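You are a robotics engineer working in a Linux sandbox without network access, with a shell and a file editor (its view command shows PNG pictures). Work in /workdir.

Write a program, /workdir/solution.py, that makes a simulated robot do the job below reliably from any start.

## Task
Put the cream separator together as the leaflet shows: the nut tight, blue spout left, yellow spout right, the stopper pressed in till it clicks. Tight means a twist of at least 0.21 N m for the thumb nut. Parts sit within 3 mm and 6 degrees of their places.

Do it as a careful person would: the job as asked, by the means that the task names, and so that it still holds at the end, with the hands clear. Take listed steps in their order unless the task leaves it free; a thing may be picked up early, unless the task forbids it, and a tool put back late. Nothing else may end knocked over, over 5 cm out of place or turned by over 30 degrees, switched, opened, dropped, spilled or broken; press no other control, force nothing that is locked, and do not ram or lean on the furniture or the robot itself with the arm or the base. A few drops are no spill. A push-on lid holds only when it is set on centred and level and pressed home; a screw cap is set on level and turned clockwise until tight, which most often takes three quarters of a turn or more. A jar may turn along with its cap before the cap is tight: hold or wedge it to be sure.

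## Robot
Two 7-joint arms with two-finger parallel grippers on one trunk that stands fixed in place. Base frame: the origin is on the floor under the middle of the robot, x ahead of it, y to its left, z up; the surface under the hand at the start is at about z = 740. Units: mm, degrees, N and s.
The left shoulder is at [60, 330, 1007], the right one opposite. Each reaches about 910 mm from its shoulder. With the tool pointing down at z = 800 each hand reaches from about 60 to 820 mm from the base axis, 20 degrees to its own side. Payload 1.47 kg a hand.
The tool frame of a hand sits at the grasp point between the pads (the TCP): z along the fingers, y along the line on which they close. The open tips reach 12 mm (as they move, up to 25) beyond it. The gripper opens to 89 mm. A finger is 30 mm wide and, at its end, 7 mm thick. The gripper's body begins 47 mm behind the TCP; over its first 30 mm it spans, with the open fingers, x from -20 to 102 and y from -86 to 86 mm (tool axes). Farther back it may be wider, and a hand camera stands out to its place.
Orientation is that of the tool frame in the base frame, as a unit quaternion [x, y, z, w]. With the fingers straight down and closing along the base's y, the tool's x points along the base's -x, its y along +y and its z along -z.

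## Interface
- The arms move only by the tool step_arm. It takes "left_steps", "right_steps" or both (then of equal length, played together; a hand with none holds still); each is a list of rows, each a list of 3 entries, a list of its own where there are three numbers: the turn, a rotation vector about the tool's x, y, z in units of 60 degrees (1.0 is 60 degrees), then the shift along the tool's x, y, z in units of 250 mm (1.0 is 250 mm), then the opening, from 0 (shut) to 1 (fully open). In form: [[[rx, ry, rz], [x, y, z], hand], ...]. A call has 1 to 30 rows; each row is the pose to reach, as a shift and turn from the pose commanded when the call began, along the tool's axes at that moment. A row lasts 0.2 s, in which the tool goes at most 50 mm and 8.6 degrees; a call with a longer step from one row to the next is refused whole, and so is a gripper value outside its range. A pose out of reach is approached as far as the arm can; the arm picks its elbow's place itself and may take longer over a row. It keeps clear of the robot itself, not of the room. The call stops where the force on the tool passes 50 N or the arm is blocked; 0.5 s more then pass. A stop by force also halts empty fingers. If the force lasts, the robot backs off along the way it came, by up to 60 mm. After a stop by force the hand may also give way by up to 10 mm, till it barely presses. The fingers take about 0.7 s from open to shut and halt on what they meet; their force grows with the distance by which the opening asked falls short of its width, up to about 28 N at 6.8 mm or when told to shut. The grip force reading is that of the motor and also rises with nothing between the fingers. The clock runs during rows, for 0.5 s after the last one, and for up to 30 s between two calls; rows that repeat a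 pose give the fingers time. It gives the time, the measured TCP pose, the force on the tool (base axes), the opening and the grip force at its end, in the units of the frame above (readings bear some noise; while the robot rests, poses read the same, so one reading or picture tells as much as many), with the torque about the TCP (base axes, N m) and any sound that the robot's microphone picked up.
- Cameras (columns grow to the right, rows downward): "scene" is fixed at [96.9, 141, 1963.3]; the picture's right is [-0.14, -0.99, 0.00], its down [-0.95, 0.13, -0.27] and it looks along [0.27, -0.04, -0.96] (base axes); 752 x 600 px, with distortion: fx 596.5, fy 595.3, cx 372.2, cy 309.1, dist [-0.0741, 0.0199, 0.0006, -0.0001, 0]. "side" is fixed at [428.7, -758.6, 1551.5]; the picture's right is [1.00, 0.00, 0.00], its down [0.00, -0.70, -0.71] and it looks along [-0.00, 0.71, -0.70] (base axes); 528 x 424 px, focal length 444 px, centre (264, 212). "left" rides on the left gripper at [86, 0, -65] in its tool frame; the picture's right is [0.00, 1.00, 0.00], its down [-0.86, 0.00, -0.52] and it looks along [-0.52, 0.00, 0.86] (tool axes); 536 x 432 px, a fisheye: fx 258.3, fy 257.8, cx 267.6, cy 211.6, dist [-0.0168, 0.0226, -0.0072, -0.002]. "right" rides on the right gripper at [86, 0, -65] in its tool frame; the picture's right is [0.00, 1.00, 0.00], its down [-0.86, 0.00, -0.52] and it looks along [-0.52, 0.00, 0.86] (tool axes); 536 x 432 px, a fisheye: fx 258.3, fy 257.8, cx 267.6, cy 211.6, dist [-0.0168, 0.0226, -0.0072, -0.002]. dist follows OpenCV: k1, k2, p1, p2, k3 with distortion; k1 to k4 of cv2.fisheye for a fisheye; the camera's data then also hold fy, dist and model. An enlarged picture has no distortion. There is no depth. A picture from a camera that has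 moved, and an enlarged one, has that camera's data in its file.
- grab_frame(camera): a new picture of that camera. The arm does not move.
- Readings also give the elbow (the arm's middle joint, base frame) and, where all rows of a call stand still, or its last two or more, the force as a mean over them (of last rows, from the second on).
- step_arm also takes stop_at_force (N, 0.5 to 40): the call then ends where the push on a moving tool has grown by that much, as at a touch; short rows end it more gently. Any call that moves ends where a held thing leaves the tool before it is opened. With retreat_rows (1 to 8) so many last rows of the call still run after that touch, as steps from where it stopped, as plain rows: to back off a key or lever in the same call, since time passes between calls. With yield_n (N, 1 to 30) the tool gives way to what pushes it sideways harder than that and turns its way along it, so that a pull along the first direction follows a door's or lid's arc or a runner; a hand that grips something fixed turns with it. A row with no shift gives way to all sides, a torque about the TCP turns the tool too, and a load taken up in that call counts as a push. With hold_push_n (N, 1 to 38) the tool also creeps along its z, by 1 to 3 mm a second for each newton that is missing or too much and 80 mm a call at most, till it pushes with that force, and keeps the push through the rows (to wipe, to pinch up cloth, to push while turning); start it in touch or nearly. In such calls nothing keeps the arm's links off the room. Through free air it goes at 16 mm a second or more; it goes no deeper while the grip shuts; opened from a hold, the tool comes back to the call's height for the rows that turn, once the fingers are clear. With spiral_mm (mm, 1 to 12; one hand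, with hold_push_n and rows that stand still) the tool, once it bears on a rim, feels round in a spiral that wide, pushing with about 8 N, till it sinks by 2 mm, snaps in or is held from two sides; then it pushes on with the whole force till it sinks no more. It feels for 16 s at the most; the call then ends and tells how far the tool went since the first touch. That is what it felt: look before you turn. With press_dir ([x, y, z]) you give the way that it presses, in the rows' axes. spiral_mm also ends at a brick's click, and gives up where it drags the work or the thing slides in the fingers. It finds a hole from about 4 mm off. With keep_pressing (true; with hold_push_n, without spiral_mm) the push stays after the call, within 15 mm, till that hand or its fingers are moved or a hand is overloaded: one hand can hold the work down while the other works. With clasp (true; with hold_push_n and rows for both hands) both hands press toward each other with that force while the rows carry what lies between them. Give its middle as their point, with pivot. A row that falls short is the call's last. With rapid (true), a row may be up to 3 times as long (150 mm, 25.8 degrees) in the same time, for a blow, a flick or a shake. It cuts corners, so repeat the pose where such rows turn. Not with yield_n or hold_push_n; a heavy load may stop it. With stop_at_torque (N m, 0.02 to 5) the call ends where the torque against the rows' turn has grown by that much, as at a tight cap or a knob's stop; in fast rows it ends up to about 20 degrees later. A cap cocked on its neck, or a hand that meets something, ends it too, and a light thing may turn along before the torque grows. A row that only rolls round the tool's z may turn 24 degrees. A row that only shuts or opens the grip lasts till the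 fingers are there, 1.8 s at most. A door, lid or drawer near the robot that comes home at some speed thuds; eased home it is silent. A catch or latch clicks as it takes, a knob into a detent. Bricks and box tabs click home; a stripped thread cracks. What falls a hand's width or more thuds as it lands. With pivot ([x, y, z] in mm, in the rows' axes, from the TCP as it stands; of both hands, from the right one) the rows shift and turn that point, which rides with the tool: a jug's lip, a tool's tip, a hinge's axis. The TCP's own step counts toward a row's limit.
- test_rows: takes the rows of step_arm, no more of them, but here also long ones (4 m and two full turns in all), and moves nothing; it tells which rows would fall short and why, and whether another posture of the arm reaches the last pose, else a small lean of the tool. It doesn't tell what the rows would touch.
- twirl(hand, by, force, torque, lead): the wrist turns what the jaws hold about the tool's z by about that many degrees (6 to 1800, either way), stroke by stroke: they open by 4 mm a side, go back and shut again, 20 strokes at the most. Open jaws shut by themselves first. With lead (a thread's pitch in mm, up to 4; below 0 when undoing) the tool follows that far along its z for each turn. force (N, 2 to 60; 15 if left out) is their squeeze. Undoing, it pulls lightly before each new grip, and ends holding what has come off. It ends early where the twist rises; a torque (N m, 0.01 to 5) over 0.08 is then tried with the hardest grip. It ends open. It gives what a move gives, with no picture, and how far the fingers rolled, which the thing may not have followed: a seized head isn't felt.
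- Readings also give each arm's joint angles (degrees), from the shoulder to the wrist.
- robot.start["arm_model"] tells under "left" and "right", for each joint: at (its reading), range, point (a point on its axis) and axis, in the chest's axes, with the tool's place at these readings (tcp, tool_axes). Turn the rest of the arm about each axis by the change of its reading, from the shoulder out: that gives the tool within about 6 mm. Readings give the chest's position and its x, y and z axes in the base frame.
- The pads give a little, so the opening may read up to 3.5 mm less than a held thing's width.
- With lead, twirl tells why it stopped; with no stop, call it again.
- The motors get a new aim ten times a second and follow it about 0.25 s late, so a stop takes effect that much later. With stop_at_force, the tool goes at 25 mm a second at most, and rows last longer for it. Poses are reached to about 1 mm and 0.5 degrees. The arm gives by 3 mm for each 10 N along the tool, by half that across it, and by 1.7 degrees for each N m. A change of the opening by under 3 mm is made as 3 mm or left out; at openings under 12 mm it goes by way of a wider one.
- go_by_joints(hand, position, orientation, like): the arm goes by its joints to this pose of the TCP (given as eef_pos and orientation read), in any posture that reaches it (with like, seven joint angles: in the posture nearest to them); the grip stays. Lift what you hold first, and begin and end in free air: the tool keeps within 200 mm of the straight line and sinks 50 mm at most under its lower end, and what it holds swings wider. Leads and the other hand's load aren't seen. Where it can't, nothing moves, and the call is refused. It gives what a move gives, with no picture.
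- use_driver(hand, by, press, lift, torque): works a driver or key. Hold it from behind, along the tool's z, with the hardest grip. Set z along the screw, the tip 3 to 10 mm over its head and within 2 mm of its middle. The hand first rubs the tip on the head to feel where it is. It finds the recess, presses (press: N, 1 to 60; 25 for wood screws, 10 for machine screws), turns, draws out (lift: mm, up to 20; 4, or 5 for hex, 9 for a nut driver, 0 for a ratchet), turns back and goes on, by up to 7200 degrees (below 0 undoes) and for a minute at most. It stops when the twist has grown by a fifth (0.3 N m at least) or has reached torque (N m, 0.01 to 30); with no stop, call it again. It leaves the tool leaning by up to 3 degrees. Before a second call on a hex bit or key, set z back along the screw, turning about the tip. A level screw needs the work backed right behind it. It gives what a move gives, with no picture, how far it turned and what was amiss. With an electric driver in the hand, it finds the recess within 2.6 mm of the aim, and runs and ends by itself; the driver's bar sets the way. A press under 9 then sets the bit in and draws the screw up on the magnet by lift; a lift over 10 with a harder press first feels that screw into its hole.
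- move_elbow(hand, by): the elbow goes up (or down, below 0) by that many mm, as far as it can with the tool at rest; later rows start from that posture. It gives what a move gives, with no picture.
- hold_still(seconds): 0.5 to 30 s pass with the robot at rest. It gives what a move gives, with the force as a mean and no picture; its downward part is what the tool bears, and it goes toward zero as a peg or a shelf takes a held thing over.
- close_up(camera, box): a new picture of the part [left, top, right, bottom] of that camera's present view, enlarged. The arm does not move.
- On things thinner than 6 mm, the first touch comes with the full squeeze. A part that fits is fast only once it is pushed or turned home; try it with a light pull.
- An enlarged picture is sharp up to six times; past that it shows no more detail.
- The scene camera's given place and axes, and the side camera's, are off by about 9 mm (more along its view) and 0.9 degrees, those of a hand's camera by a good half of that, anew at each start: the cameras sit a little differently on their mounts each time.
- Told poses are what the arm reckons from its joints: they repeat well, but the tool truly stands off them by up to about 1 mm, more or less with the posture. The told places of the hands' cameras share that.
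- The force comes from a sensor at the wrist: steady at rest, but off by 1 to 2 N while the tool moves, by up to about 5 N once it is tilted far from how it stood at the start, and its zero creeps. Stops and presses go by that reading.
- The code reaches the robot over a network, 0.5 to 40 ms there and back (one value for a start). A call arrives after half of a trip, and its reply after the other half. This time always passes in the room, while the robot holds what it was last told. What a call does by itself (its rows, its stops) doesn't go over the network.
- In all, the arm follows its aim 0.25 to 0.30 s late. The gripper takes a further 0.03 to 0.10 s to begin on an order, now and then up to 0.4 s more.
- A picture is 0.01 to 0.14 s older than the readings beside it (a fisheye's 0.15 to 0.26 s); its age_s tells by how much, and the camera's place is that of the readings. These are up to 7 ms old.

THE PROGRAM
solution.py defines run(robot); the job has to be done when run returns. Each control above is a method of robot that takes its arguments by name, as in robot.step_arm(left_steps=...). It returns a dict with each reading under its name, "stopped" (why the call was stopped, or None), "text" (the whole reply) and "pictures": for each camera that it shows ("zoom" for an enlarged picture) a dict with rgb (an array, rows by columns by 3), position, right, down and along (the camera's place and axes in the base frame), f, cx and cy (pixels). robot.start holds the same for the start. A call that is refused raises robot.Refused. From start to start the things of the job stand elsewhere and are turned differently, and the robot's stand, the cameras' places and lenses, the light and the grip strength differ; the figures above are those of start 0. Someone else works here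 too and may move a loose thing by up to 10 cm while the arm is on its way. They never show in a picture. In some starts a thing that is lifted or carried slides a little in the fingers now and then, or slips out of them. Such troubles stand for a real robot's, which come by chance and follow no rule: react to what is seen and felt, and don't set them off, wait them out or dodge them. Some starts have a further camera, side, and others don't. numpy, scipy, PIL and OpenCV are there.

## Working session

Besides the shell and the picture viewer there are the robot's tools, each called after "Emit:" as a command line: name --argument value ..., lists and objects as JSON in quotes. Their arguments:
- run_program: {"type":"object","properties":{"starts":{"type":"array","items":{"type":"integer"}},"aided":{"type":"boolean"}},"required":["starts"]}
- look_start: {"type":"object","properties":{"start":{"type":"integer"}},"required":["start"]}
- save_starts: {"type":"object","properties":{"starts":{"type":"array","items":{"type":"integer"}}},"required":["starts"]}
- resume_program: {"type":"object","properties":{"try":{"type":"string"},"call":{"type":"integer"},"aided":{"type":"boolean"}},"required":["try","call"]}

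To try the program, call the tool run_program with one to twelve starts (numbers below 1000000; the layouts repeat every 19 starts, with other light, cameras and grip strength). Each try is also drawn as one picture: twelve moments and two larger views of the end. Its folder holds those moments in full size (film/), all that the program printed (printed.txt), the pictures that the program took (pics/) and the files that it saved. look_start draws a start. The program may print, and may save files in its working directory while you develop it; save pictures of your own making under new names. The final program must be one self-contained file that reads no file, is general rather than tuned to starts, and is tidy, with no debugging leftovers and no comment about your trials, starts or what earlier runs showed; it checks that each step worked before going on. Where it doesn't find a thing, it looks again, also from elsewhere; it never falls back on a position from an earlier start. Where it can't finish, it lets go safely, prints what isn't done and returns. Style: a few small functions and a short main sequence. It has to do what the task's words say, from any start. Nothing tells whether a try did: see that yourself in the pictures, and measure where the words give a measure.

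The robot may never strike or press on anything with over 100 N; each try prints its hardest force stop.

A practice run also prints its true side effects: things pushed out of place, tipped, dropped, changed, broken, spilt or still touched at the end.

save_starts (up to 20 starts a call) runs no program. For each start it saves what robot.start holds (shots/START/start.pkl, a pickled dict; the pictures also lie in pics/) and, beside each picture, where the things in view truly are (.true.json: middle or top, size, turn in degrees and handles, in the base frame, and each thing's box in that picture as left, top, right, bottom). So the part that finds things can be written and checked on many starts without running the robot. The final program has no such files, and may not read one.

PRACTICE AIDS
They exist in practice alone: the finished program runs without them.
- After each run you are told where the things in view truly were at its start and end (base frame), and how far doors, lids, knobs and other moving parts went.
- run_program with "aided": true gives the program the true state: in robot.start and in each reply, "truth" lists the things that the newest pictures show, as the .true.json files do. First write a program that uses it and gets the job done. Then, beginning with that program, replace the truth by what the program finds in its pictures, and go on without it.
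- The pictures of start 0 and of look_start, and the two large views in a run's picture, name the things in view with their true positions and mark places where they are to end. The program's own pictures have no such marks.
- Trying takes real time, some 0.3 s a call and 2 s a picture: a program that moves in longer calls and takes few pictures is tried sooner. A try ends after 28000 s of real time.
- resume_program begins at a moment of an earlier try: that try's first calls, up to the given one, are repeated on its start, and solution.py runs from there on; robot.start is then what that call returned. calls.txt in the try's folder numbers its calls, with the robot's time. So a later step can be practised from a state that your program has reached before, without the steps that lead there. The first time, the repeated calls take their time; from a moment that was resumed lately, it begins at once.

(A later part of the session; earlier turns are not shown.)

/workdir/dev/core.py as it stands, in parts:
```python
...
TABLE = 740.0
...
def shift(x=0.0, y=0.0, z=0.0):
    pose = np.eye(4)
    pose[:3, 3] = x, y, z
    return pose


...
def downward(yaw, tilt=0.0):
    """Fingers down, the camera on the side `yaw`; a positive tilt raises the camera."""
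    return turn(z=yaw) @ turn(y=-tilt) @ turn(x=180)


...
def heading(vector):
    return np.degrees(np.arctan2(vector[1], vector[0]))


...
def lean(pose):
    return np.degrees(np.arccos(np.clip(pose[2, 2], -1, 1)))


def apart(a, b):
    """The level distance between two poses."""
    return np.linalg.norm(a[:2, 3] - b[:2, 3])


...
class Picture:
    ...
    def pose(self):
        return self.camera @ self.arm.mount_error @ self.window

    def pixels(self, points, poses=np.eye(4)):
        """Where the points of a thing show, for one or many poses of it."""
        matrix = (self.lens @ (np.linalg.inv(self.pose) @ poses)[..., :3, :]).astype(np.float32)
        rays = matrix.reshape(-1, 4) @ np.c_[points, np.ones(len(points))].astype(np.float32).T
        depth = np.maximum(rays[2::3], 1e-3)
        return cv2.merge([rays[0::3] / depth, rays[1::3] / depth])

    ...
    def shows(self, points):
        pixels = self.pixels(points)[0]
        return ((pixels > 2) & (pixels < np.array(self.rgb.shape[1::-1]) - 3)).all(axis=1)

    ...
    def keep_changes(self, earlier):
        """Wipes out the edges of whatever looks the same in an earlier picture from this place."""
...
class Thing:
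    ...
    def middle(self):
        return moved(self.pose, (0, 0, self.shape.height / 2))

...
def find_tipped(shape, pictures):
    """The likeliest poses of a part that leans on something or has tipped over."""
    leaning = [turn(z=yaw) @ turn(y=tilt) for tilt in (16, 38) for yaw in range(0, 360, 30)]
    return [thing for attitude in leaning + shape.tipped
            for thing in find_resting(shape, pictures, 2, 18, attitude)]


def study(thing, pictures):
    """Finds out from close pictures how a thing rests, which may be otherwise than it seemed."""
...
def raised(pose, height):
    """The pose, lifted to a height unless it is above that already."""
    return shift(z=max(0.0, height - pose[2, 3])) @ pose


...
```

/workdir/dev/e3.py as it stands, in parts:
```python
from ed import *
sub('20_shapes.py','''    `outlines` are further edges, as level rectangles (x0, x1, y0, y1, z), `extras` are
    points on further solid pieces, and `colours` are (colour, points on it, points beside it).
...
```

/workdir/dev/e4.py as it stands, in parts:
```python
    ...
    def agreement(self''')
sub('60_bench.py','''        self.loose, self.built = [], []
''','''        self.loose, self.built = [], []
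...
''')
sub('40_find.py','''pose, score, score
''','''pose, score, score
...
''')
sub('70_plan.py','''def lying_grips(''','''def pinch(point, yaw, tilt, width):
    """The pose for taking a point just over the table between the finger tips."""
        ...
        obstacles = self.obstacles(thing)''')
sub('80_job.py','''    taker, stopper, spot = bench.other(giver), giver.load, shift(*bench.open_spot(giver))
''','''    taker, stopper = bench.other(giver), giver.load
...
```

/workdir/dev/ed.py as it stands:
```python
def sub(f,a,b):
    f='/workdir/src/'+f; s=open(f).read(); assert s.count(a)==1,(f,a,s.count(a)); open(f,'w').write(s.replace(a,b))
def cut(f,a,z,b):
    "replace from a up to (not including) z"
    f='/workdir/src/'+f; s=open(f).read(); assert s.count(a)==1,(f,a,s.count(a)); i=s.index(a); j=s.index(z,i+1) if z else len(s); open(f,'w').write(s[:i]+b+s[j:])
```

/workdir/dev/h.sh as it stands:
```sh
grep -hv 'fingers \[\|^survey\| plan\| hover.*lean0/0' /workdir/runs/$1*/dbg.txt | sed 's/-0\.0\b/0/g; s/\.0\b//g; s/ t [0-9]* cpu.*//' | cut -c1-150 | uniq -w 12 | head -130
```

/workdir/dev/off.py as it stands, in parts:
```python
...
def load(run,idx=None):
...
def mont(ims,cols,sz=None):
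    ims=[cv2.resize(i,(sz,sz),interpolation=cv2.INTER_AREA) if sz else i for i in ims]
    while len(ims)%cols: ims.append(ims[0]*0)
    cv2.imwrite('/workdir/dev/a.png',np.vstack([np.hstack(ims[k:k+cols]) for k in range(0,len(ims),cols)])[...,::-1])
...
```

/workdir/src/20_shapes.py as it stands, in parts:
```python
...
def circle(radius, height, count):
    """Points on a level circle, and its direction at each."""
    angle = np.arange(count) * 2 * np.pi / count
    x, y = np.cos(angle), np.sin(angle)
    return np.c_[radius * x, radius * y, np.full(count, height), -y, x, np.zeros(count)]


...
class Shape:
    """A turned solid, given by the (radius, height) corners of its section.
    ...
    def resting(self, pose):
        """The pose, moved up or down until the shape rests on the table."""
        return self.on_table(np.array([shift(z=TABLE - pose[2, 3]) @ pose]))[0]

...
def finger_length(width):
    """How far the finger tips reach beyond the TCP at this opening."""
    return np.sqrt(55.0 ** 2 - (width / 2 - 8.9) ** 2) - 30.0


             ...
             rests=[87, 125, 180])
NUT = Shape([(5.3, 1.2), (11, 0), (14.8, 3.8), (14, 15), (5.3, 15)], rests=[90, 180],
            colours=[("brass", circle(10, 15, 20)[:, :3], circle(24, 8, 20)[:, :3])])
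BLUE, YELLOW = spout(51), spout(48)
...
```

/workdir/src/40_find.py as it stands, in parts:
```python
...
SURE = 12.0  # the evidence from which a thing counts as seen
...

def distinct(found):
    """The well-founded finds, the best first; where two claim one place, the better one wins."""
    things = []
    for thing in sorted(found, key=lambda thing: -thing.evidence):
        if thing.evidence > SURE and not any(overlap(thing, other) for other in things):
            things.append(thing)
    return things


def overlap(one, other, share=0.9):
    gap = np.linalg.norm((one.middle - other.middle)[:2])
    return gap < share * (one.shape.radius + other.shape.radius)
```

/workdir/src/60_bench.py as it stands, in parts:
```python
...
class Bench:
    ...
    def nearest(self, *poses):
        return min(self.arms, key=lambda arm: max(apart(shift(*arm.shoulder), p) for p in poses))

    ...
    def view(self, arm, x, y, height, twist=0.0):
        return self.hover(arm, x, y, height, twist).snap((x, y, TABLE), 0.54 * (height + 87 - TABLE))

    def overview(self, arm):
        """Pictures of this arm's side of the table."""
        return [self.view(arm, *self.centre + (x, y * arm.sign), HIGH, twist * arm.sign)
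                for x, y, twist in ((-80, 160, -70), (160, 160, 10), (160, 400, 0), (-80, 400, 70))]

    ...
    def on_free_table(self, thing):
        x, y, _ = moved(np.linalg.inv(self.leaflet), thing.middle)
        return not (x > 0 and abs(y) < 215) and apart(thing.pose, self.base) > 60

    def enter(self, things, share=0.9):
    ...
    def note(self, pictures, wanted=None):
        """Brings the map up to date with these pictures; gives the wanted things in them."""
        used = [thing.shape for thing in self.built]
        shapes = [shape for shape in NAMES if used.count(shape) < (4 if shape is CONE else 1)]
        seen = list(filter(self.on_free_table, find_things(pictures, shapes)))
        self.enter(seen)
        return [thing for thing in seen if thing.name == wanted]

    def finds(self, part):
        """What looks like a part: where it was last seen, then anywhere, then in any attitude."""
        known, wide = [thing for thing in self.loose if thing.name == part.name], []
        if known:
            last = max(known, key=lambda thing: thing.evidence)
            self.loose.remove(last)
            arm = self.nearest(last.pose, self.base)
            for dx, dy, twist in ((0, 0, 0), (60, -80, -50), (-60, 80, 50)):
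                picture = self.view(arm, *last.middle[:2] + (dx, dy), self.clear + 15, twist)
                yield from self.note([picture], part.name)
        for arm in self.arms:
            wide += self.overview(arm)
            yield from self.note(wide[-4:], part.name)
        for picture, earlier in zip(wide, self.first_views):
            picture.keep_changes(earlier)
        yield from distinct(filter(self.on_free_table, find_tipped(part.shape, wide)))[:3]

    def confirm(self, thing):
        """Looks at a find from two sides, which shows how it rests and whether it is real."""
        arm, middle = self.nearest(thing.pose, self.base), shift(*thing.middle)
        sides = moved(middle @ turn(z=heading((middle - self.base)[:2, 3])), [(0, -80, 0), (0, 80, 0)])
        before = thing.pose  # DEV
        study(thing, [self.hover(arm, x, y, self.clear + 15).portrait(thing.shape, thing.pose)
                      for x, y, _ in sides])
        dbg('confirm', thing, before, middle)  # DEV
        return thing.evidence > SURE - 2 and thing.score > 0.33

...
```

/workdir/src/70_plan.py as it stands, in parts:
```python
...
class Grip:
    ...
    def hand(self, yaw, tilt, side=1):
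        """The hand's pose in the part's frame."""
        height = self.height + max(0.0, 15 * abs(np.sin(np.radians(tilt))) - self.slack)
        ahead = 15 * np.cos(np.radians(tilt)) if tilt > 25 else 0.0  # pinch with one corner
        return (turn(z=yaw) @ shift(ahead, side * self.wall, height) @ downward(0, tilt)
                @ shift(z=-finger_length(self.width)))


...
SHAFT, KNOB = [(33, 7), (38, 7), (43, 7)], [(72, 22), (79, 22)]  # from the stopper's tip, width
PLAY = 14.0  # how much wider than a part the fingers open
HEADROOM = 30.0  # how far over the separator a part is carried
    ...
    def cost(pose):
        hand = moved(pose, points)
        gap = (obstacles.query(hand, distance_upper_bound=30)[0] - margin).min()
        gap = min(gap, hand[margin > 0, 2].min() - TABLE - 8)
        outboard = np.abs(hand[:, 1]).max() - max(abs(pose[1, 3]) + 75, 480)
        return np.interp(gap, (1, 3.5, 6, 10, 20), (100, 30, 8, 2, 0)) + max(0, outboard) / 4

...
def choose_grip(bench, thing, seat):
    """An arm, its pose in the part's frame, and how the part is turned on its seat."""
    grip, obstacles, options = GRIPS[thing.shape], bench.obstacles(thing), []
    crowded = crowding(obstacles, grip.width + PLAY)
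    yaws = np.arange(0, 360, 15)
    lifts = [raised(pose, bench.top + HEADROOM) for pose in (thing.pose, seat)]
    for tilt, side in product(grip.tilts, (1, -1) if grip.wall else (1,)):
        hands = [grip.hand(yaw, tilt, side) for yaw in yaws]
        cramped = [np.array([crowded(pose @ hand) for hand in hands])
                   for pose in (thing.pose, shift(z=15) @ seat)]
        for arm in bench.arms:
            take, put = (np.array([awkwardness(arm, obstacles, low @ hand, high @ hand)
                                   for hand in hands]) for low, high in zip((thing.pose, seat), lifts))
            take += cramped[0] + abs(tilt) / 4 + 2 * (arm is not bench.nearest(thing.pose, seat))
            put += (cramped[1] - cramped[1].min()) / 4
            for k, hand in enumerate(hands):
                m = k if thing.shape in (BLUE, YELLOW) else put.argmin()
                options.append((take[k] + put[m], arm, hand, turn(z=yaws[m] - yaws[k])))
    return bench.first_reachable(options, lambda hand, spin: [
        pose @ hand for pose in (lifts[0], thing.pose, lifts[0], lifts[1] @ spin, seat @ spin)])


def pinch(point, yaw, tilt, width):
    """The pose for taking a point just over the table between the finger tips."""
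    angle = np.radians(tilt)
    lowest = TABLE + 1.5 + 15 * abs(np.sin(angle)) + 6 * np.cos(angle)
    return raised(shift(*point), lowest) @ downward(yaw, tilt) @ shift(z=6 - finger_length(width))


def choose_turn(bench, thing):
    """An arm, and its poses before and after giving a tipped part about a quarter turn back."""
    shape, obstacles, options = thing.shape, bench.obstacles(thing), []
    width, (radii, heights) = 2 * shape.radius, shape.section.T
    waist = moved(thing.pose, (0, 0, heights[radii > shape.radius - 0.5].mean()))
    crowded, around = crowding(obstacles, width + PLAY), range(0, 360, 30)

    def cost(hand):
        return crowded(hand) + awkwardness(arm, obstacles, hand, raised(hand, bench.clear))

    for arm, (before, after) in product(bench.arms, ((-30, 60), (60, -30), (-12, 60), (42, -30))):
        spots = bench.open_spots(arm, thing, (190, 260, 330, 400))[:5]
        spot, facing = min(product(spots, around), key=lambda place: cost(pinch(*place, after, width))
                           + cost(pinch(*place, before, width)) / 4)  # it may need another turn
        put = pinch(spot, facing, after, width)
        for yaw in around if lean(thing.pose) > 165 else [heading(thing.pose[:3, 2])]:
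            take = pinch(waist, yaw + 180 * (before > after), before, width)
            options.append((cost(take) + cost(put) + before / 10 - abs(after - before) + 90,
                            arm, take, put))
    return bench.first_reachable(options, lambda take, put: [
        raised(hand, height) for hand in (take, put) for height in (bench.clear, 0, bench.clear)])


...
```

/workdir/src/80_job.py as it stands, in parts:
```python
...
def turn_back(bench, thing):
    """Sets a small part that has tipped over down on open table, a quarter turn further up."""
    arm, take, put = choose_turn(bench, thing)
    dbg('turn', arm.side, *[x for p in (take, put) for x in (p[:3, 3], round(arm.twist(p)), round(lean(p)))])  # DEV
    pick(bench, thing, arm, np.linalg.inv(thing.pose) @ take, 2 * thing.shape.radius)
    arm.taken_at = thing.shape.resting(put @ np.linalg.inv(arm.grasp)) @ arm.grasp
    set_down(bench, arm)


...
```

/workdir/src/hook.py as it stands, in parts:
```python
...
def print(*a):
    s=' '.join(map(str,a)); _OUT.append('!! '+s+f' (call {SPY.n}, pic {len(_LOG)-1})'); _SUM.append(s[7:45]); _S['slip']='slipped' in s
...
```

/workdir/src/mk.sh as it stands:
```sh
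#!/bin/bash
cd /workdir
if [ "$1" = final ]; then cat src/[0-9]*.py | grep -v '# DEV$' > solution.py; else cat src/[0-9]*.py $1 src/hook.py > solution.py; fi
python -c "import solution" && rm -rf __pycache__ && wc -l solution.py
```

```bash
cd /workdir && sh dev/h.sh 023 | grep -v '  test:'
```

```text
== tip brass cone call 84
!!        the fingers shut to 0 mm and not to 21 mm (call 93, pic 17)
== tip milk float call 95
  call 108: thud None
 TIPPED ([404, 365, 751], 180)
 confirm p28 ev22 d[0.4 0.8 0 -8.8 179.8 0] err[0.3 0.1 -0.1] lean180/180
 turn left [412 369.6 770.4] 18 150 [380 384.4 766.4] 116 120
 hover p29 ev24 d[-0.2 0 0 0 0 -2.7] err[0.1 0.1 -0.1] lean180/180
 confirm p42 ev18 d[-0.3 0.2 2.8 0 2.8 -3.8] err[1 0 2.5] lean92/92
 turn left [381 404.8 780.1] 68 168 [380 384.4 766.4] 116 120
 hover p43 ev15 d[-1.5 2.4 0 0 0 -1.9] err[-0.2 2.5 2.5] lean92/92
 confirm p46 ev17 d[-0.1 -0.1 0 0 0 0] err[-0.1 -0.3 -0.1] lean0/0
 END ([381, 404, 751], 0)
== tip thumb nut call 246
  call 258: thud None
 TIPPED ([563, 229, 755], 90)
 confirm p61 ev17 d[0.3 0.2 0 0 0 0] err[0.8 -0.7 -0.2] lean90/90
 turn left [563.9 228.4 773.1] 58 168 [371.9 315.9 766.8] 104 120
 hover p62 ev23 d[-0.5 0.3 0 0 0 -0.7] err[0.3 -0.5 -0.2] lean90/90
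 confirm p65 ev21 d[0.2 0.3 0 0 0 0] err[0.4 0.2 0.5] lean0/0
 END ([375, 322, 747], 0)
== tip bowl hood call 346
 TIPPED ([408, -207, 767], 127)
 confirm p80 ev27 d[-0.5 -0.6 0.3 -1.7 -1.6 1.8] err[0.5 0.5 0.1] lean126/127
 turn right [408.1 -208.1 787] 45 150 [433.4 -248.7 765.1] -105 120
 hover p81 ev9 d[3.7 8.3 0 0 0 -6] err[6.4 8.2 0.1] lean126/127
!!        it is no longer where it was (call 427, pic 81)
== tip brass cone call 84
  call 100: thud None
 TIPPED ([694, 192, 749], 180)
 confirm p31 ev21 d[0.3 0.4 0.9 -0.1 0.3 -7.4] err[0 1.4 0.6] lean180/180
 turn left [686.7 189.2 772.1] -129 150 [367.2 133.2 766] 98 120
 hover p32 ev16 d[0.2 -0.9 0 0 0 8] err[0.2 0.5 0.6] lean180/180
 confirm p35 ev20 d[-0.6 -1.8 0 -7.2 179.9 0]
 turn left [416.3 163.8 771.2] 19 150 [367.2 133.2 766] 98 120
 hover p36 ev16 d[-0.9 -0.3 0 0 0 0.5]
 confirm p39 ev21 d[0.3 0.1 0 5.7 179.9 0]
 turn left [400.7 152.9 771.2] -104 150 [367.2 133.2 766] 98 120
 hover p40 ev17 d[1.3 -0.1 0 0 0 2]
 confirm p53 ev24 d[-1.1 0.6 0.6 0.3 1.3 4.5] err[-0.2 0.2 0.4] lean179/180
 turn left [402.6 148.9 771.9] -104 150 [367.2 133.2 766] 98 120
 hover p54 ev18 d[0.1 -0.8 0 0 0 6.1] err[-0.1 -0.6 0.4] lean179/180
!!        it does not stand up (call 298, pic 54)
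== tip milk float call 299
  call 311: None stopped in row 4 (right hand): the arm was blocked (forearm on something outside); the commanded pose is now t
!!        stopped in row 4 (right hand): the arm was blocked (forearm on something outside); the commanded pose is now the measured one (call 311, pic
== tip thumb nut call 317
 TIPPED ([495, 55, 747], 180)
 confirm p62 ev17 d[0.9 -2 0 -3.6 180 0] err[0.5 0.7 0.5] lean180/180
 turn left [503.6 69.7 766.8] -112 120 [444.7 202.5 770.4] -32 150
 hover p63 ev16 d[0.1 -0.5 0 0 0 -4.8] err[0.6 0.2 0.5] lean180/180
 confirm p76 ev2 d[0.1 -8.3 0 0 0 -126.1] err[-210.1 -132.4 0.8] lean90/90
!!        it is nowhere to be seen (call 425, pic 76)
== tip bowl hood call 426
 TIPPED 
 confirm p91 ev26 d[0.9 0.4 -1.4 8.2 -2.7 0.2]
 turn left [526.2 62.9 783.9] -145 168 [446.6 269.2 765.1] 147 120
 hover p92 ev30 d[-0.6 -1.1 0 0 0 -0.2]
 confirm p95 ev41 d[0.4 0.1 0 0 0 0]
 END 
== tip brass cone call 82
 TIPPED ([497, 394, 754], 129)
 confirm p31 ev20 d[0.3 -0.1 0 -5.9 2.6 -5.2] err[0.3 -0.2 -0.3] lean130/129
!!        no hand can get there (call 159, pic 31)
== tip milk float call 160
  call 173: thud None
 TIPPED ([429, 503, 751], 0)
 confirm p36 ev17 d[0.2 0.1 0 0 0 0] err[-0.6 -0.6 -0.1] lean0/0
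 END ([429, 503, 751], 0)
== tip thumb nut call 193
  call 206: thud None
 TIPPED ([391, 420, 747], 0)
 confirm p41 ev21 d[-0.1 0 0 0 0 0] err[-0.4 -0.7 0.5] lean0/0
 END ([391, 420, 747], 0)
== tip bowl hood call 225
 TIPPED ([438, 231, 767], 125)
 confirm p56 ev27 d[-0.1 0.1 0 0 0 0.4] err[0.2 -0.8 -0.3] lean125/125
 turn left [439.5 231.4 786.5] -107 150 [488.6 303.1 765.1] 59 120
 hover p57 ev26 d[-0.1 0.4 0 0 0 -0.1] err[0 -0.3 -0.3] lean125/125
 confirm p60 ev37 d[-0.1 -0.2 0 0 0 0] err[-0.7 -0.4 0] lean0/0
 END ([477, 291, 768], 0)
== tip brass cone call 84
  call 98: thud None
 TIPPED ([698, 152, 749], 0)
 confirm p21 ev21 d[0.2 -0.2 0 0 0 0] err[-0.6 -0.5 -0.2] lean0/0
 END ([698, 152, 749], 0)
== tip milk float call 118
  call 132: thud None
 TIPPED ([355, 99, 751], 0)
 confirm p26 ev17 d[0.6 0 0 0 0 0] err[-0.2 0.1 -0.1] lean0/0
 END ([355, 99, 751], 0)
== tip thumb nut call 155
  call 169: thud None
 TIPPED ([426, 101, 747], 0)
 confirm p31 ev24 d[0.2 0.4 0 0 0 0] err[-0.2 -0.2 0.5] lean0/0
 END ([426, 101, 747], 0)
== tip bowl hood call 189
  call 201: thud None
 TIPPED ([417, 161, 767], 125)
 confirm p46 ev26 d[0 0 0 0 0 0.5] err[-0.1 -0.3 -0.3] lean125/125
 turn left [418.4 161.6 786.5] -108 150 [446.6 338.5 765.1] 140 120
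 hover p47 ev27 d[0.3 0.1 0 0 0 0.1] err[0.1 -0.2 -0.3] lean125/125
 confirm p50 ev37 d[0.3 0.1 0 0 0 0] err[-0.5 0.1 0] lean0/0
 END ([458, 323, 768], 0)
```

```bash
cd /workdir/dev && cat > e1.py <<'EOF'
from ed import *
cut('70_plan.py','    angle = np.radians(tilt)\n    lowest','def choose_turn','''    sine, cosine = abs(np.sin(np.radians(tilt))), np.cos(np.radians(tilt))
    fingers, wrist = 1.5 + 15 * sine + 6 * cosine, 20 + 50 * sine - 95 * cosine  # room they need
    return (raised(shift(*point), TABLE + max(fingers, wrist)) @ downward(yaw, tilt)
            @ shift(z=6 - finger_length(width)))


''')
sub('70_plan.py','product(bench.arms, ((-30, 60), (60, -30), (-12, 60), (42, -30))):','product(bench.arms, TURNS):')
sub('70_plan.py','PLAY = 14.0','TURNS = (-30, 60), (60, -30), (-12, 60), (42, -30), (-30, 90)  # tilts for righting a part\nPLAY = 14.0')
cut('70_plan.py','        for yaw in around if','    return bench.first_reachable','''        unfinished = np.interp(lean(thing.pose) - abs(after - before), (-30, 0, 20, 62, 75),
                               (30, 0, 12, 20, 55))
        for yaw in around if lean(thing.pose) > 165 else [heading(thing.pose[:3, 2])]:
            take = pinch(waist, yaw + 180 * (before > after), before, width)
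            options.append((cost(take) + cost(put) + unfinished + max(before, after - 60) / 4,
                            arm, take, put))
''')
sub('80_job.py','''    arm.taken_at = thing.shape.resting(put @ np.linalg.inv(arm.grasp)) @ arm.grasp
''','''    arm.taken_at = raised(thing.shape.resting(put @ np.linalg.inv(arm.grasp)) @ arm.grasp, put[2, 3])
''')
EOF
python e1.py; cat > t1.py <<'EOF'
from off import *
A,P=load('023_start42',list(range(0,15))+list(range(64,77)))
for i in range(64,77): print(i,P[i].tag,P[i].arm.side,P[i].hand[:3,3],[(t['centre'],t['tilt']) for t in P[i].truth if 'nut' in t['name']])
first=[P[i] for i in (1,2,3,4,8,9,10,11)]; W=P[67:75]
c=[t['centre'] for p in W for t in p.truth if 'nut' in t['name']][0]
ims=[]
for p in W:
    if p.shows([c])[0]:
        u,v=p.pixels([c])[0,0].astype(int); ims.append(p.rgb[max(0,v-70):v+70,max(0,u-70):u+70])
for p,q in zip(W,first): p.keep_changes(q)
F=sorted(find_tipped(NUT,W),key=lambda t:-t.evidence)[:6]
for t in F: print(t.middle,round(t.evidence),round(lean(t.pose)))
mont(ims,len(ims),280)
EOF
python t1.py
```

```text
64 view left [372.7 238.  961. ] [([430.0, 217.0, 754.0], 90)]
65 view left [475.9 202.3 961.1] [([430.0, 217.0, 754.0], 90)]
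66 view left [328.4 253.8 961.3] [([430.0, 217.0, 754.0], 90)]
67 view left [ 415.3  178.3 1070.3] [([430.0, 217.0, 754.0], 90)]
68 view left [ 577.9  126.  1068.7] [([430.0, 217.0, 754.0], 90)]
69 view left [ 577.   352.1 1071.1] [([430.0, 217.0, 754.0], 90)]
70 view left [ 384.   292.1 1070.9] [([430.0, 217.0, 754.0], 90)]
71 view right [ 401.  -270.6 1069.4] [([430.0, 217.0, 754.0], 90)]
72 view right [ 575.7 -206.7 1069.8] [([430.0, 217.0, 754.0], 90)]
73 view right [ 577.4 -431.7 1070.7] [([430.0, 217.0, 754.0], 90)]
74 view right [ 401.  -379.4 1069.4] [([430.0, 217.0, 754.0], 90)]
75 portrait right [233.6 102.9 960.5] [([430.0, 217.0, 754.0], 90)]
76 confirm thumb nut right [166.2 -20.9 961.5] [([430.0, 217.0, 754.0], 90)]
[ 178.89 -468.13  754.8 ] 18 90
[ 159.66 -469.13  754.8 ] 14 90
[219.76  92.9  754.8 ] 13 90
[ 184.2  -467.79  754.8 ] 11 90
[ 394.43 -265.74  754.8 ] 10 90
[ 382.37 -347.59  754.8 ] 10 90
```

View /workdir/dev/a.png

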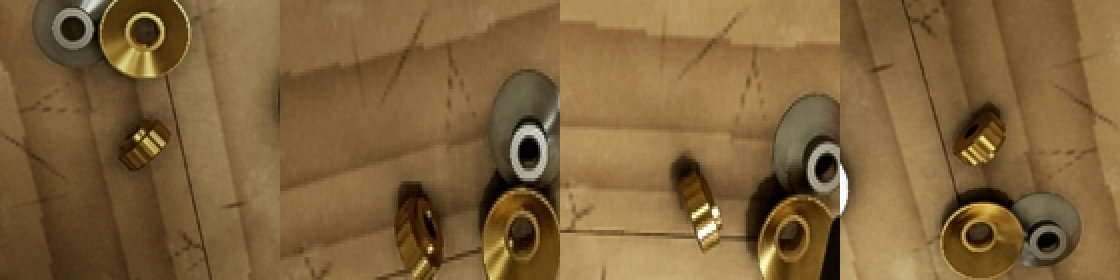

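```bash
cd /workdir/dev && cat > t1.py <<'EOF'
from off import *
A,P=load('023_start42',list(range(0,15))+list(range(64,77)))
first=[P[i] for i in (1,2,3,4,8,9,10,11)]; W=P[67:75]
for p,q in zip(W,first): p.keep_changes(q)
sec=[(5.3,1.2),(11,0),(11,3.8),(14.8,3.8),(14,15),(5.3,15)]
for v in (NUT,Shape(NUT.section,rests=[90,180],colours=[("brass", circle(10, 10, 20)[:, :3], circle(24, 8, 20)[:, :3])]),Shape(sec,rests=[90,180],colours=[("brass", circle(10, 11, 20)[:, :3], circle(32, 8, 20)[:, :3])])):
    F=sorted([t for t in find_tipped(v,W[:4]) if t.middle[0]>250],key=lambda t:-t.evidence)[:4]
    print([(t.middle.round().tolist(),round(t.evidence),round(lean(t.pose))) for t in F])
    t=Thing(v,shift(430,217,TABLE),0); study(t,P[65:67]); print(t.middle,t.evidence,t.score,lean(t.pose),t.pose[:3,2])
EOF
python t1.py
```

```text
[([658.0, -9.0, 753.0], 10, 38), ([657.0, -10.0, 753.0], 10, 38), ([651.0, -13.0, 755.0], 10, 90), ([431.0, 218.0, 755.0], 10, 90)]
[430.01 217.47 754.8 ] 14.577215144774774 0.8191612 89.99999999999999 [-0.5   0.86  0.  ]
[([434.0, 221.0, 753.0], 10, 38), ([658.0, -9.0, 753.0], 10, 38), ([657.0, -10.0, 753.0], 10, 38), ([651.0, -13.0, 755.0], 10, 90)]
[429.95 217.42 754.8 ] 14.349272405124486 0.806352 89.99999999999999 [-0.51  0.86  0.  ]
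[([412.0, 147.0, 755.0], 13, 90), ([399.0, 154.0, 755.0], 11, 90), ([402.0, 156.0, 755.0], 11, 90), ([657.0, -10.0, 753.0], 11, 38)]
[430.05 217.46 754.8 ] 16.63795632826603 0.8470828 89.99999999999999 [-0.5   0.86  0.  ]
```

```bash
cd /workdir/dev && cat > e1.py <<'EOF'
from ed import *
sub('20_shapes.py','(11, 0), (14.8, 3.8), (14, 15), (5.3, 15)], rests=[90, 180],\n            colours=[("brass", circle(10, 15, 20)[:, :3], circle(24, 8, 20)[:, :3])])',
 '(11, 0), (11, 3.8), (14.8, 3.8), (14, 15), (5.3, 15)], rests=[90, 180],\n            colours=[("brass", circle(10, 13, 20)[:, :3], circle(24, 8, 20)[:, :3])])')
cut('40_find.py','def distinct(','def overlap','''def distinct(found, least=SURE):
    """The well-founded finds, the best first; where two claim one place, the better one wins."""
    things = []
    for thing in sorted(found, key=lambda thing: -thing.evidence):
        if thing.evidence > least and not any(overlap(thing, other) for other in things):
            things.append(thing)
    return things


''')
sub('60_bench.py','''        return not (x > 0 and abs(y) < 215) and apart(thing.pose, self.base) > 60
''','''        return (not (x > 0 and abs(y) < 215) and apart(thing.pose, self.base) > 60
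                and thing.middle[0] > self.base[0, 3] - 250)
''')
cut('60_bench.py','        known, wide = ','    def confirm','''        known, near, wide = [thing for thing in self.loose if thing.name == part.name], [], []
        if known:
            last = max(known, key=lambda thing: thing.evidence)
            self.loose.remove(last)
            arm = self.nearest(last.pose, self.base)
            for dx, dy, twist in ((0, 0, 0), (60, -80, -50), (-60, 80, 50)):
                near.append(self.view(arm, *last.middle[:2] + (dx, dy), self.clear + 15, twist))
                yield from self.note(near[-1:], part.name)
        for arm in self.arms:
            wide += self.overview(arm)
            yield from self.note(wide[-4:], part.name)
        for picture, earlier in zip(wide, self.first_views):
            picture.keep_changes(earlier)
        tipped = [thing for thing in find_tipped(part.shape, near + wide) if self.on_free_table(thing)
                  and not any(overlap(thing, other, 0.5) for other in self.loose)]
        yield from distinct(tipped, SURE - 4)[:4]

''')
EOF
python e1.py; cd ..; python - <<'EOF'
import json,glob,numpy as np
R=[]
for f in sorted(glob.glob('shots/*/pics/*scene.true.json')):
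    T=json.load(open(f)); T=T if isinstance(T,list) else T.get('things',T)
    b=[t for t in T if 'block' in t['name']]
    if b: R.append(round(min(t['centre'][0] for t in T)-b[0]['centre'][0]+140))
print(sorted(R))
EOF
sed -i "s/for name in \[.*\]:/for name in ['brass cone','steel cone','thumb nut','steel cone']:/" dev/tip.py; src/mk.sh dev/tip.py
```

```text
[-228, -174, -160, -157, -152, -150, -150, -150, -149, -127, -96, -87, -54]
1436 solution.py
```

Emit:
run_program --starts '[42,50,47]' --aided true

```text
start 42: the program ran to its end; ended at 597 s after 330 calls; force stops 0; side effects: none; picture: runs/024_start42/film.png
truly, at the start (base frame, mm): bowl foot middle [324.0, 217.0, 755.0], turned 19.0 degrees; rubber ring middle [409.0, 416.0, 744.0], turned 74.0 degrees; steel cone middle [570.0, 343.0, 749.0], turned 54.0 degrees; steel cone middle [545.0, 221.0, 749.0], turned -97.0 degrees; steel cone middle [451.0, 149.0, 749.0], turned 95.0 degrees; brass cone middle [320.0, -150.0, 749.0], turned 8.0 degrees; bowl hood middle [432.0, 64.0, 768.0], turned -153.0 degrees; blue spout middle [368.0, -297.0, 765.0], turned -93.0 degrees; yellow spout middle [526.0, -236.0, 764.0], turned 107.0 degrees; float chamber middle [443.0, -553.0, 761.0], turned -4.0 degrees; milk float middle [659.0, -3.0, 751.0], turned -158.0 degrees; milk tank middle [758.0, -425.0, 777.0], turned 15.0 degrees; thumb nut middle [540.0, 57.0, 747.0], turned 53.0 degrees; tank stopper middle [668.0, 101.0, 750.0], turned 70.0 degrees; tap block middle [620.0, 210.0, 751.0], turned -90.0 degrees
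truly, at the end (base frame, mm): bowl foot middle [324.0, 217.0, 755.0], turned 19.0 degrees; rubber ring middle [409.0, 416.0, 744.0], turned 74.0 degrees; steel cone middle [570.0, 343.0, 749.0], turned 54.0 degrees; steel cone middle [544.0, 222.0, 749.0], turned -96.0 degrees; steel cone middle [451.0, 149.0, 749.0], turned 95.0 degrees; brass cone middle [366.0, 134.0, 749.0], turned 176.0 degrees; bowl hood middle [432.0, 64.0, 768.0], turned -153.0 degrees; blue spout middle [368.0, -297.0, 765.0], turned -93.0 degrees; yellow spout middle [526.0, -236.0, 764.0], turned 107.0 degrees; float chamber middle [443.0, -553.0, 761.0], turned -4.0 degrees; milk float middle [659.0, -3.0, 751.0], turned -158.0 degrees; milk tank middle [758.0, -425.0, 777.0], turned 15.0 degrees; thumb nut middle [432.0, 274.0, 747.0], turned 77.0 degrees; tank stopper middle [668.0, 101.0, 750.0], turned 70.0 degrees; tap block middle [620.0, 211.0, 751.0], turned -89.0 degrees; separator leaflet middle [846.0, 228.0, 873.0], turned -94.0 degrees
the left arm fell short of a pose | stopped in row 4 (left hand): the arm  | base [480 -49] elbow 591 863 real 837

start 50: the program ran to its end; ended at 379 s after 235 calls; force stops 0; side effects: none; picture: runs/024_start50/film.png
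truly, at the start (base frame, mm): bowl foot middle [287.0, 63.0, 755.0], turned -28.0 degrees; rubber ring middle [365.0, 403.0, 744.0], turned 91.0 degrees; steel cone middle [376.0, 271.0, 749.0], turned -148.0 degrees; steel cone middle [311.0, -33.0, 749.0], turned 160.0 degrees; steel cone middle [538.0, 305.0, 749.0], turned 168.0 degrees; brass cone middle [530.0, 86.0, 749.0], turned 103.0 degrees; bowl hood middle [269.0, 428.0, 768.0], turned -42.0 degrees; blue spout middle [303.0, -250.0, 765.0], turned -85.0 degrees; yellow spout middle [483.0, -294.0, 764.0], turned 173.0 degrees; float chamber middle [337.0, -453.0, 761.0], turned -159.0 degrees; milk float middle [299.0, 193.0, 751.0], turned 8.0 degrees; milk tank middle [691.0, -374.0, 777.0], turned 137.0 degrees; thumb nut middle [458.0, 121.0, 747.0], turned 37.0 degrees; tank stopper middle [652.0, 205.0, 750.0], turned -122.0 degrees; tap block middle [570.0, 210.0, 751.0], turned -90.0 degrees
truly, at the end (base frame, mm): bowl foot middle [287.0, 63.0, 755.0], turned -28.0 degrees; rubber ring middle [365.0, 403.0, 744.0], turned 91.0 degrees; steel cone middle [376.0, 271.0, 749.0], turned -149.0 degrees; steel cone middle [542.0, 146.0, 749.0], turned 169.0 degrees; steel cone middle [538.0, 305.0, 749.0], turned 168.0 degrees; brass cone middle [559.0, 218.0, 771.0], turned 167.0 degrees; bowl hood middle [269.0, 428.0, 768.0], turned -42.0 degrees; blue spout middle [303.0, -250.0, 765.0], turned -85.0 degrees; yellow spout middle [483.0, -294.0, 764.0], turned 173.0 degrees; float chamber middle [337.0, -453.0, 761.0], turned -159.0 degrees; milk float middle [299.0, 193.0, 751.0], turned 8.0 degrees; milk tank middle [691.0, -374.0, 777.0], turned 137.0 degrees; thumb nut middle [456.0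, 121.0, 747.0], turned 53.0 degrees; tank stopper middle [652.0, 205.0, 750.0], turned -122.0 degrees; tap block middle [571.0, 210.0, 751.0], turned -91.0 degrees
it is nowhere to be seen | it slipped out of the fingers | it slipped out of the fingers | base [430 -50] elbow 620 961 real 560

start 47: the program ran to its end; ended at 555 s after 311 calls; force stops 0; side effects: none; picture: runs/024_start47/film.png
truly, at the start (base frame, mm): bowl foot middle [542.0, 166.0, 755.0], turned -29.0 degrees; rubber ring middle [405.0, 365.0, 744.0], turned -76.0 degrees; steel cone middle [750.0, 59.0, 749.0], turned 164.0 degrees; steel cone middle [430.0, 534.0, 749.0], turned -68.0 degrees; steel cone middle [445.0, 264.0, 749.0], turned 166.0 degrees; brass cone middle [644.0, 201.0, 749.0], turned -175.0 degrees; bowl hood middle [497.0, 376.0, 768.0], turned 171.0 degrees; blue spout middle [425.0, -49.0, 765.0], turned 95.0 degrees; yellow spout middle [655.0, -121.0, 764.0], turned -174.0 degrees; float chamber middle [412.0, -458.0, 761.0], turned 72.0 degrees; milk float middle [464.0, 454.0, 751.0], turned 150.0 degrees; milk tank middle [592.0, -428.0, 777.0], turned -70.0 degrees; thumb nut middle [631.0, 380.0, 747.0], turned -156.0 degrees; tank stopper middle [706.0, 233.0, 750.0], turned 71.0 degrees
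truly, at the end (base frame, mm): 
no hand can get there | base [530 50] elbow 619 976 real 844
```

```bash
cd /workdir && sh dev/h.sh 024 | grep -v '  test:\|thud\|lean0/0'
```

```text
== tip brass cone call 84
 TIPPED ([692, 235, 754], 129)
 confirm p31 ev19 d[-0.2 0 0.7 0.4 0.7 -0.3] err[0.1 1.5 0.3] lean129/129
 turn left [694.2 237.9 775.8] -135 168 [367.2 133.3 766] 98 120
 hover p32 ev18 d[-0.4 -1.1 0 0 0 0.3] err[-0.3 0.4 0.3] lean129/129
 END ([366, 134, 749], 0)
== tip steel cone call 189
  call 201 short: time_s: 356.1 left_eef_pos: [500.6, 141.4, 948.7] left_orientation: [0.576, -0.292, 0.682, 0.344] left_ft_force: [-0.8, 0, 0.7] left
  call 202 short: time_s: 356.8 left_eef_pos: [499.9, 142.4, 939.8] left_orientation: [0.578, -0.297, 0.677, 0.346] left_ft_force: [-0.8, 0.1, 0.7] le
  call 203 short: time_s: 357.6 left_eef_pos: [500.3, 143.6, 929.5] left_orientation: [0.581, -0.298, 0.675, 0.344] left_ft_force: [-0.8, 0.3, 0.7] le
  call 204 short: time_s: 358.4 left_eef_pos: [499.7, 144.4, 921.5] left_orientation: [0.584, -0.3, 0.673, 0.342] left_ft_force: [-0.9, 0.1, 0.7] left
  call 205 short: time_s: 359.1 left_eef_pos: [500.5, 144.8, 914.1] left_orientation: [0.582, -0.303, 0.671, 0.346] left_ft_force: [-0.9, 0.4, 0.7] le
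  call 206 short: time_s: 359.9 left_eef_pos: [499.9, 145.8, 910.1] left_orientation: [0.585, -0.304, 0.668, 0.344] left_ft_force: [-0.7, 0.3, 0.6] le
!!        the left arm fell short of a pose (call 206, pic 36)
== tip thumb nut call 212
 TIPPED ([572, 163, 755], 90)
 confirm p51 ev19 d[0.3 0.1 0.6 -2.2 0.5 0.4] err[0.2 0.8 0.4] lean90/90
 turn left [572.4 163.8 773.7] 14 168 [431.9 266.6 766.8] 103 120
 hover p52 ev29 d[0.2 0.3 0 0 0 -0.4] err[0.4 1 0.4] lean90/90
 END ([432, 274, 747], 0)
== tip steel cone call 313
  call 324: None stopped in row 4 (left hand): the arm was blocked; the commanded pose is now the measured one
!!        stopped in row 4 (left hand): the arm was blocked; the commanded pose is now the measured one (call 324, pic 56)
== tip brass cone call 83
 TIPPED ([638, 346, 760], 33)
 confirm p31 ev31 d[0.1 0.8 -1.1 4.7 2.6 0] err[-0.3 0.1 -0.5] lean33/33
 END ([638, 346, 760], 33)
== tip steel cone call 160
 TIPPED 
 confirm p36 ev27 d[-0.2 0.4 0 0 0 0]
 END 
== tip thumb nut call 192
 hover p37 ev28 d[0.4 -0.3 0 0 0 0]
 TIPPED 
 confirm p51 ev7 d[-8.4 2.1 0 0 0 -16.5]
 confirm p53 ev19 d[0.3 0.1 0 0 0 -0.5]
!!        no hand can get there (call 276, pic 53)
== tip steel cone call 277
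 hover p54 ev34 d[0.5 0.3 0 0 0 0]
 TIPPED 
 confirm p58 ev27 d[0.1 -0.1 0 0 0 0]
 END 
== tip brass cone call 84
 TIPPED ([559, 217, 771], 0)
 confirm p31 ev3 d[6.8 2.1 6.2 -8 18 0.5] err[-8.1 361.2 10.9] lean119/0
 confirm p33 ev3 d[-2.3 -1.5 0 0 0 -18.2] err[-136.5 358 4.7] lean129/0
 confirm p35 ev2 d[-5.8 1.8 0 0 0 -99.2] err[-45.1 300.7 4.7] lean129/0
!!        it is nowhere to be seen (call 177, pic 35)
== tip steel cone call 178
 TIPPED ([376, 271, 749], 0) ([542, 146, 749], 180) ([538, 305, 749], 0)
 END ([376, 271, 749], 0) ([542, 146, 749], 180) ([538, 305, 749], 0)
== tip thumb nut call 213
  call 222: None stopped in row 5 (left hand): the held thing left the tool; the commanded pose is now the measured one
!!        it slipped out of the fingers (call 222, pic 41)
== tip steel cone call 224
  lies [376, 271, 749] t0 [542, 146, 749] t180 [538, 305, 749] t0
  call 233: None stopped in row 4 (left hand): the held thing left the tool; the commanded pose is now the measured one
!!        it slipped out of the fingers (call 233, pic 42)
```

```bash
cd /workdir && src/mk.sh && cp solution.py dev/v025.py
```

```text
1413 solution.py
```

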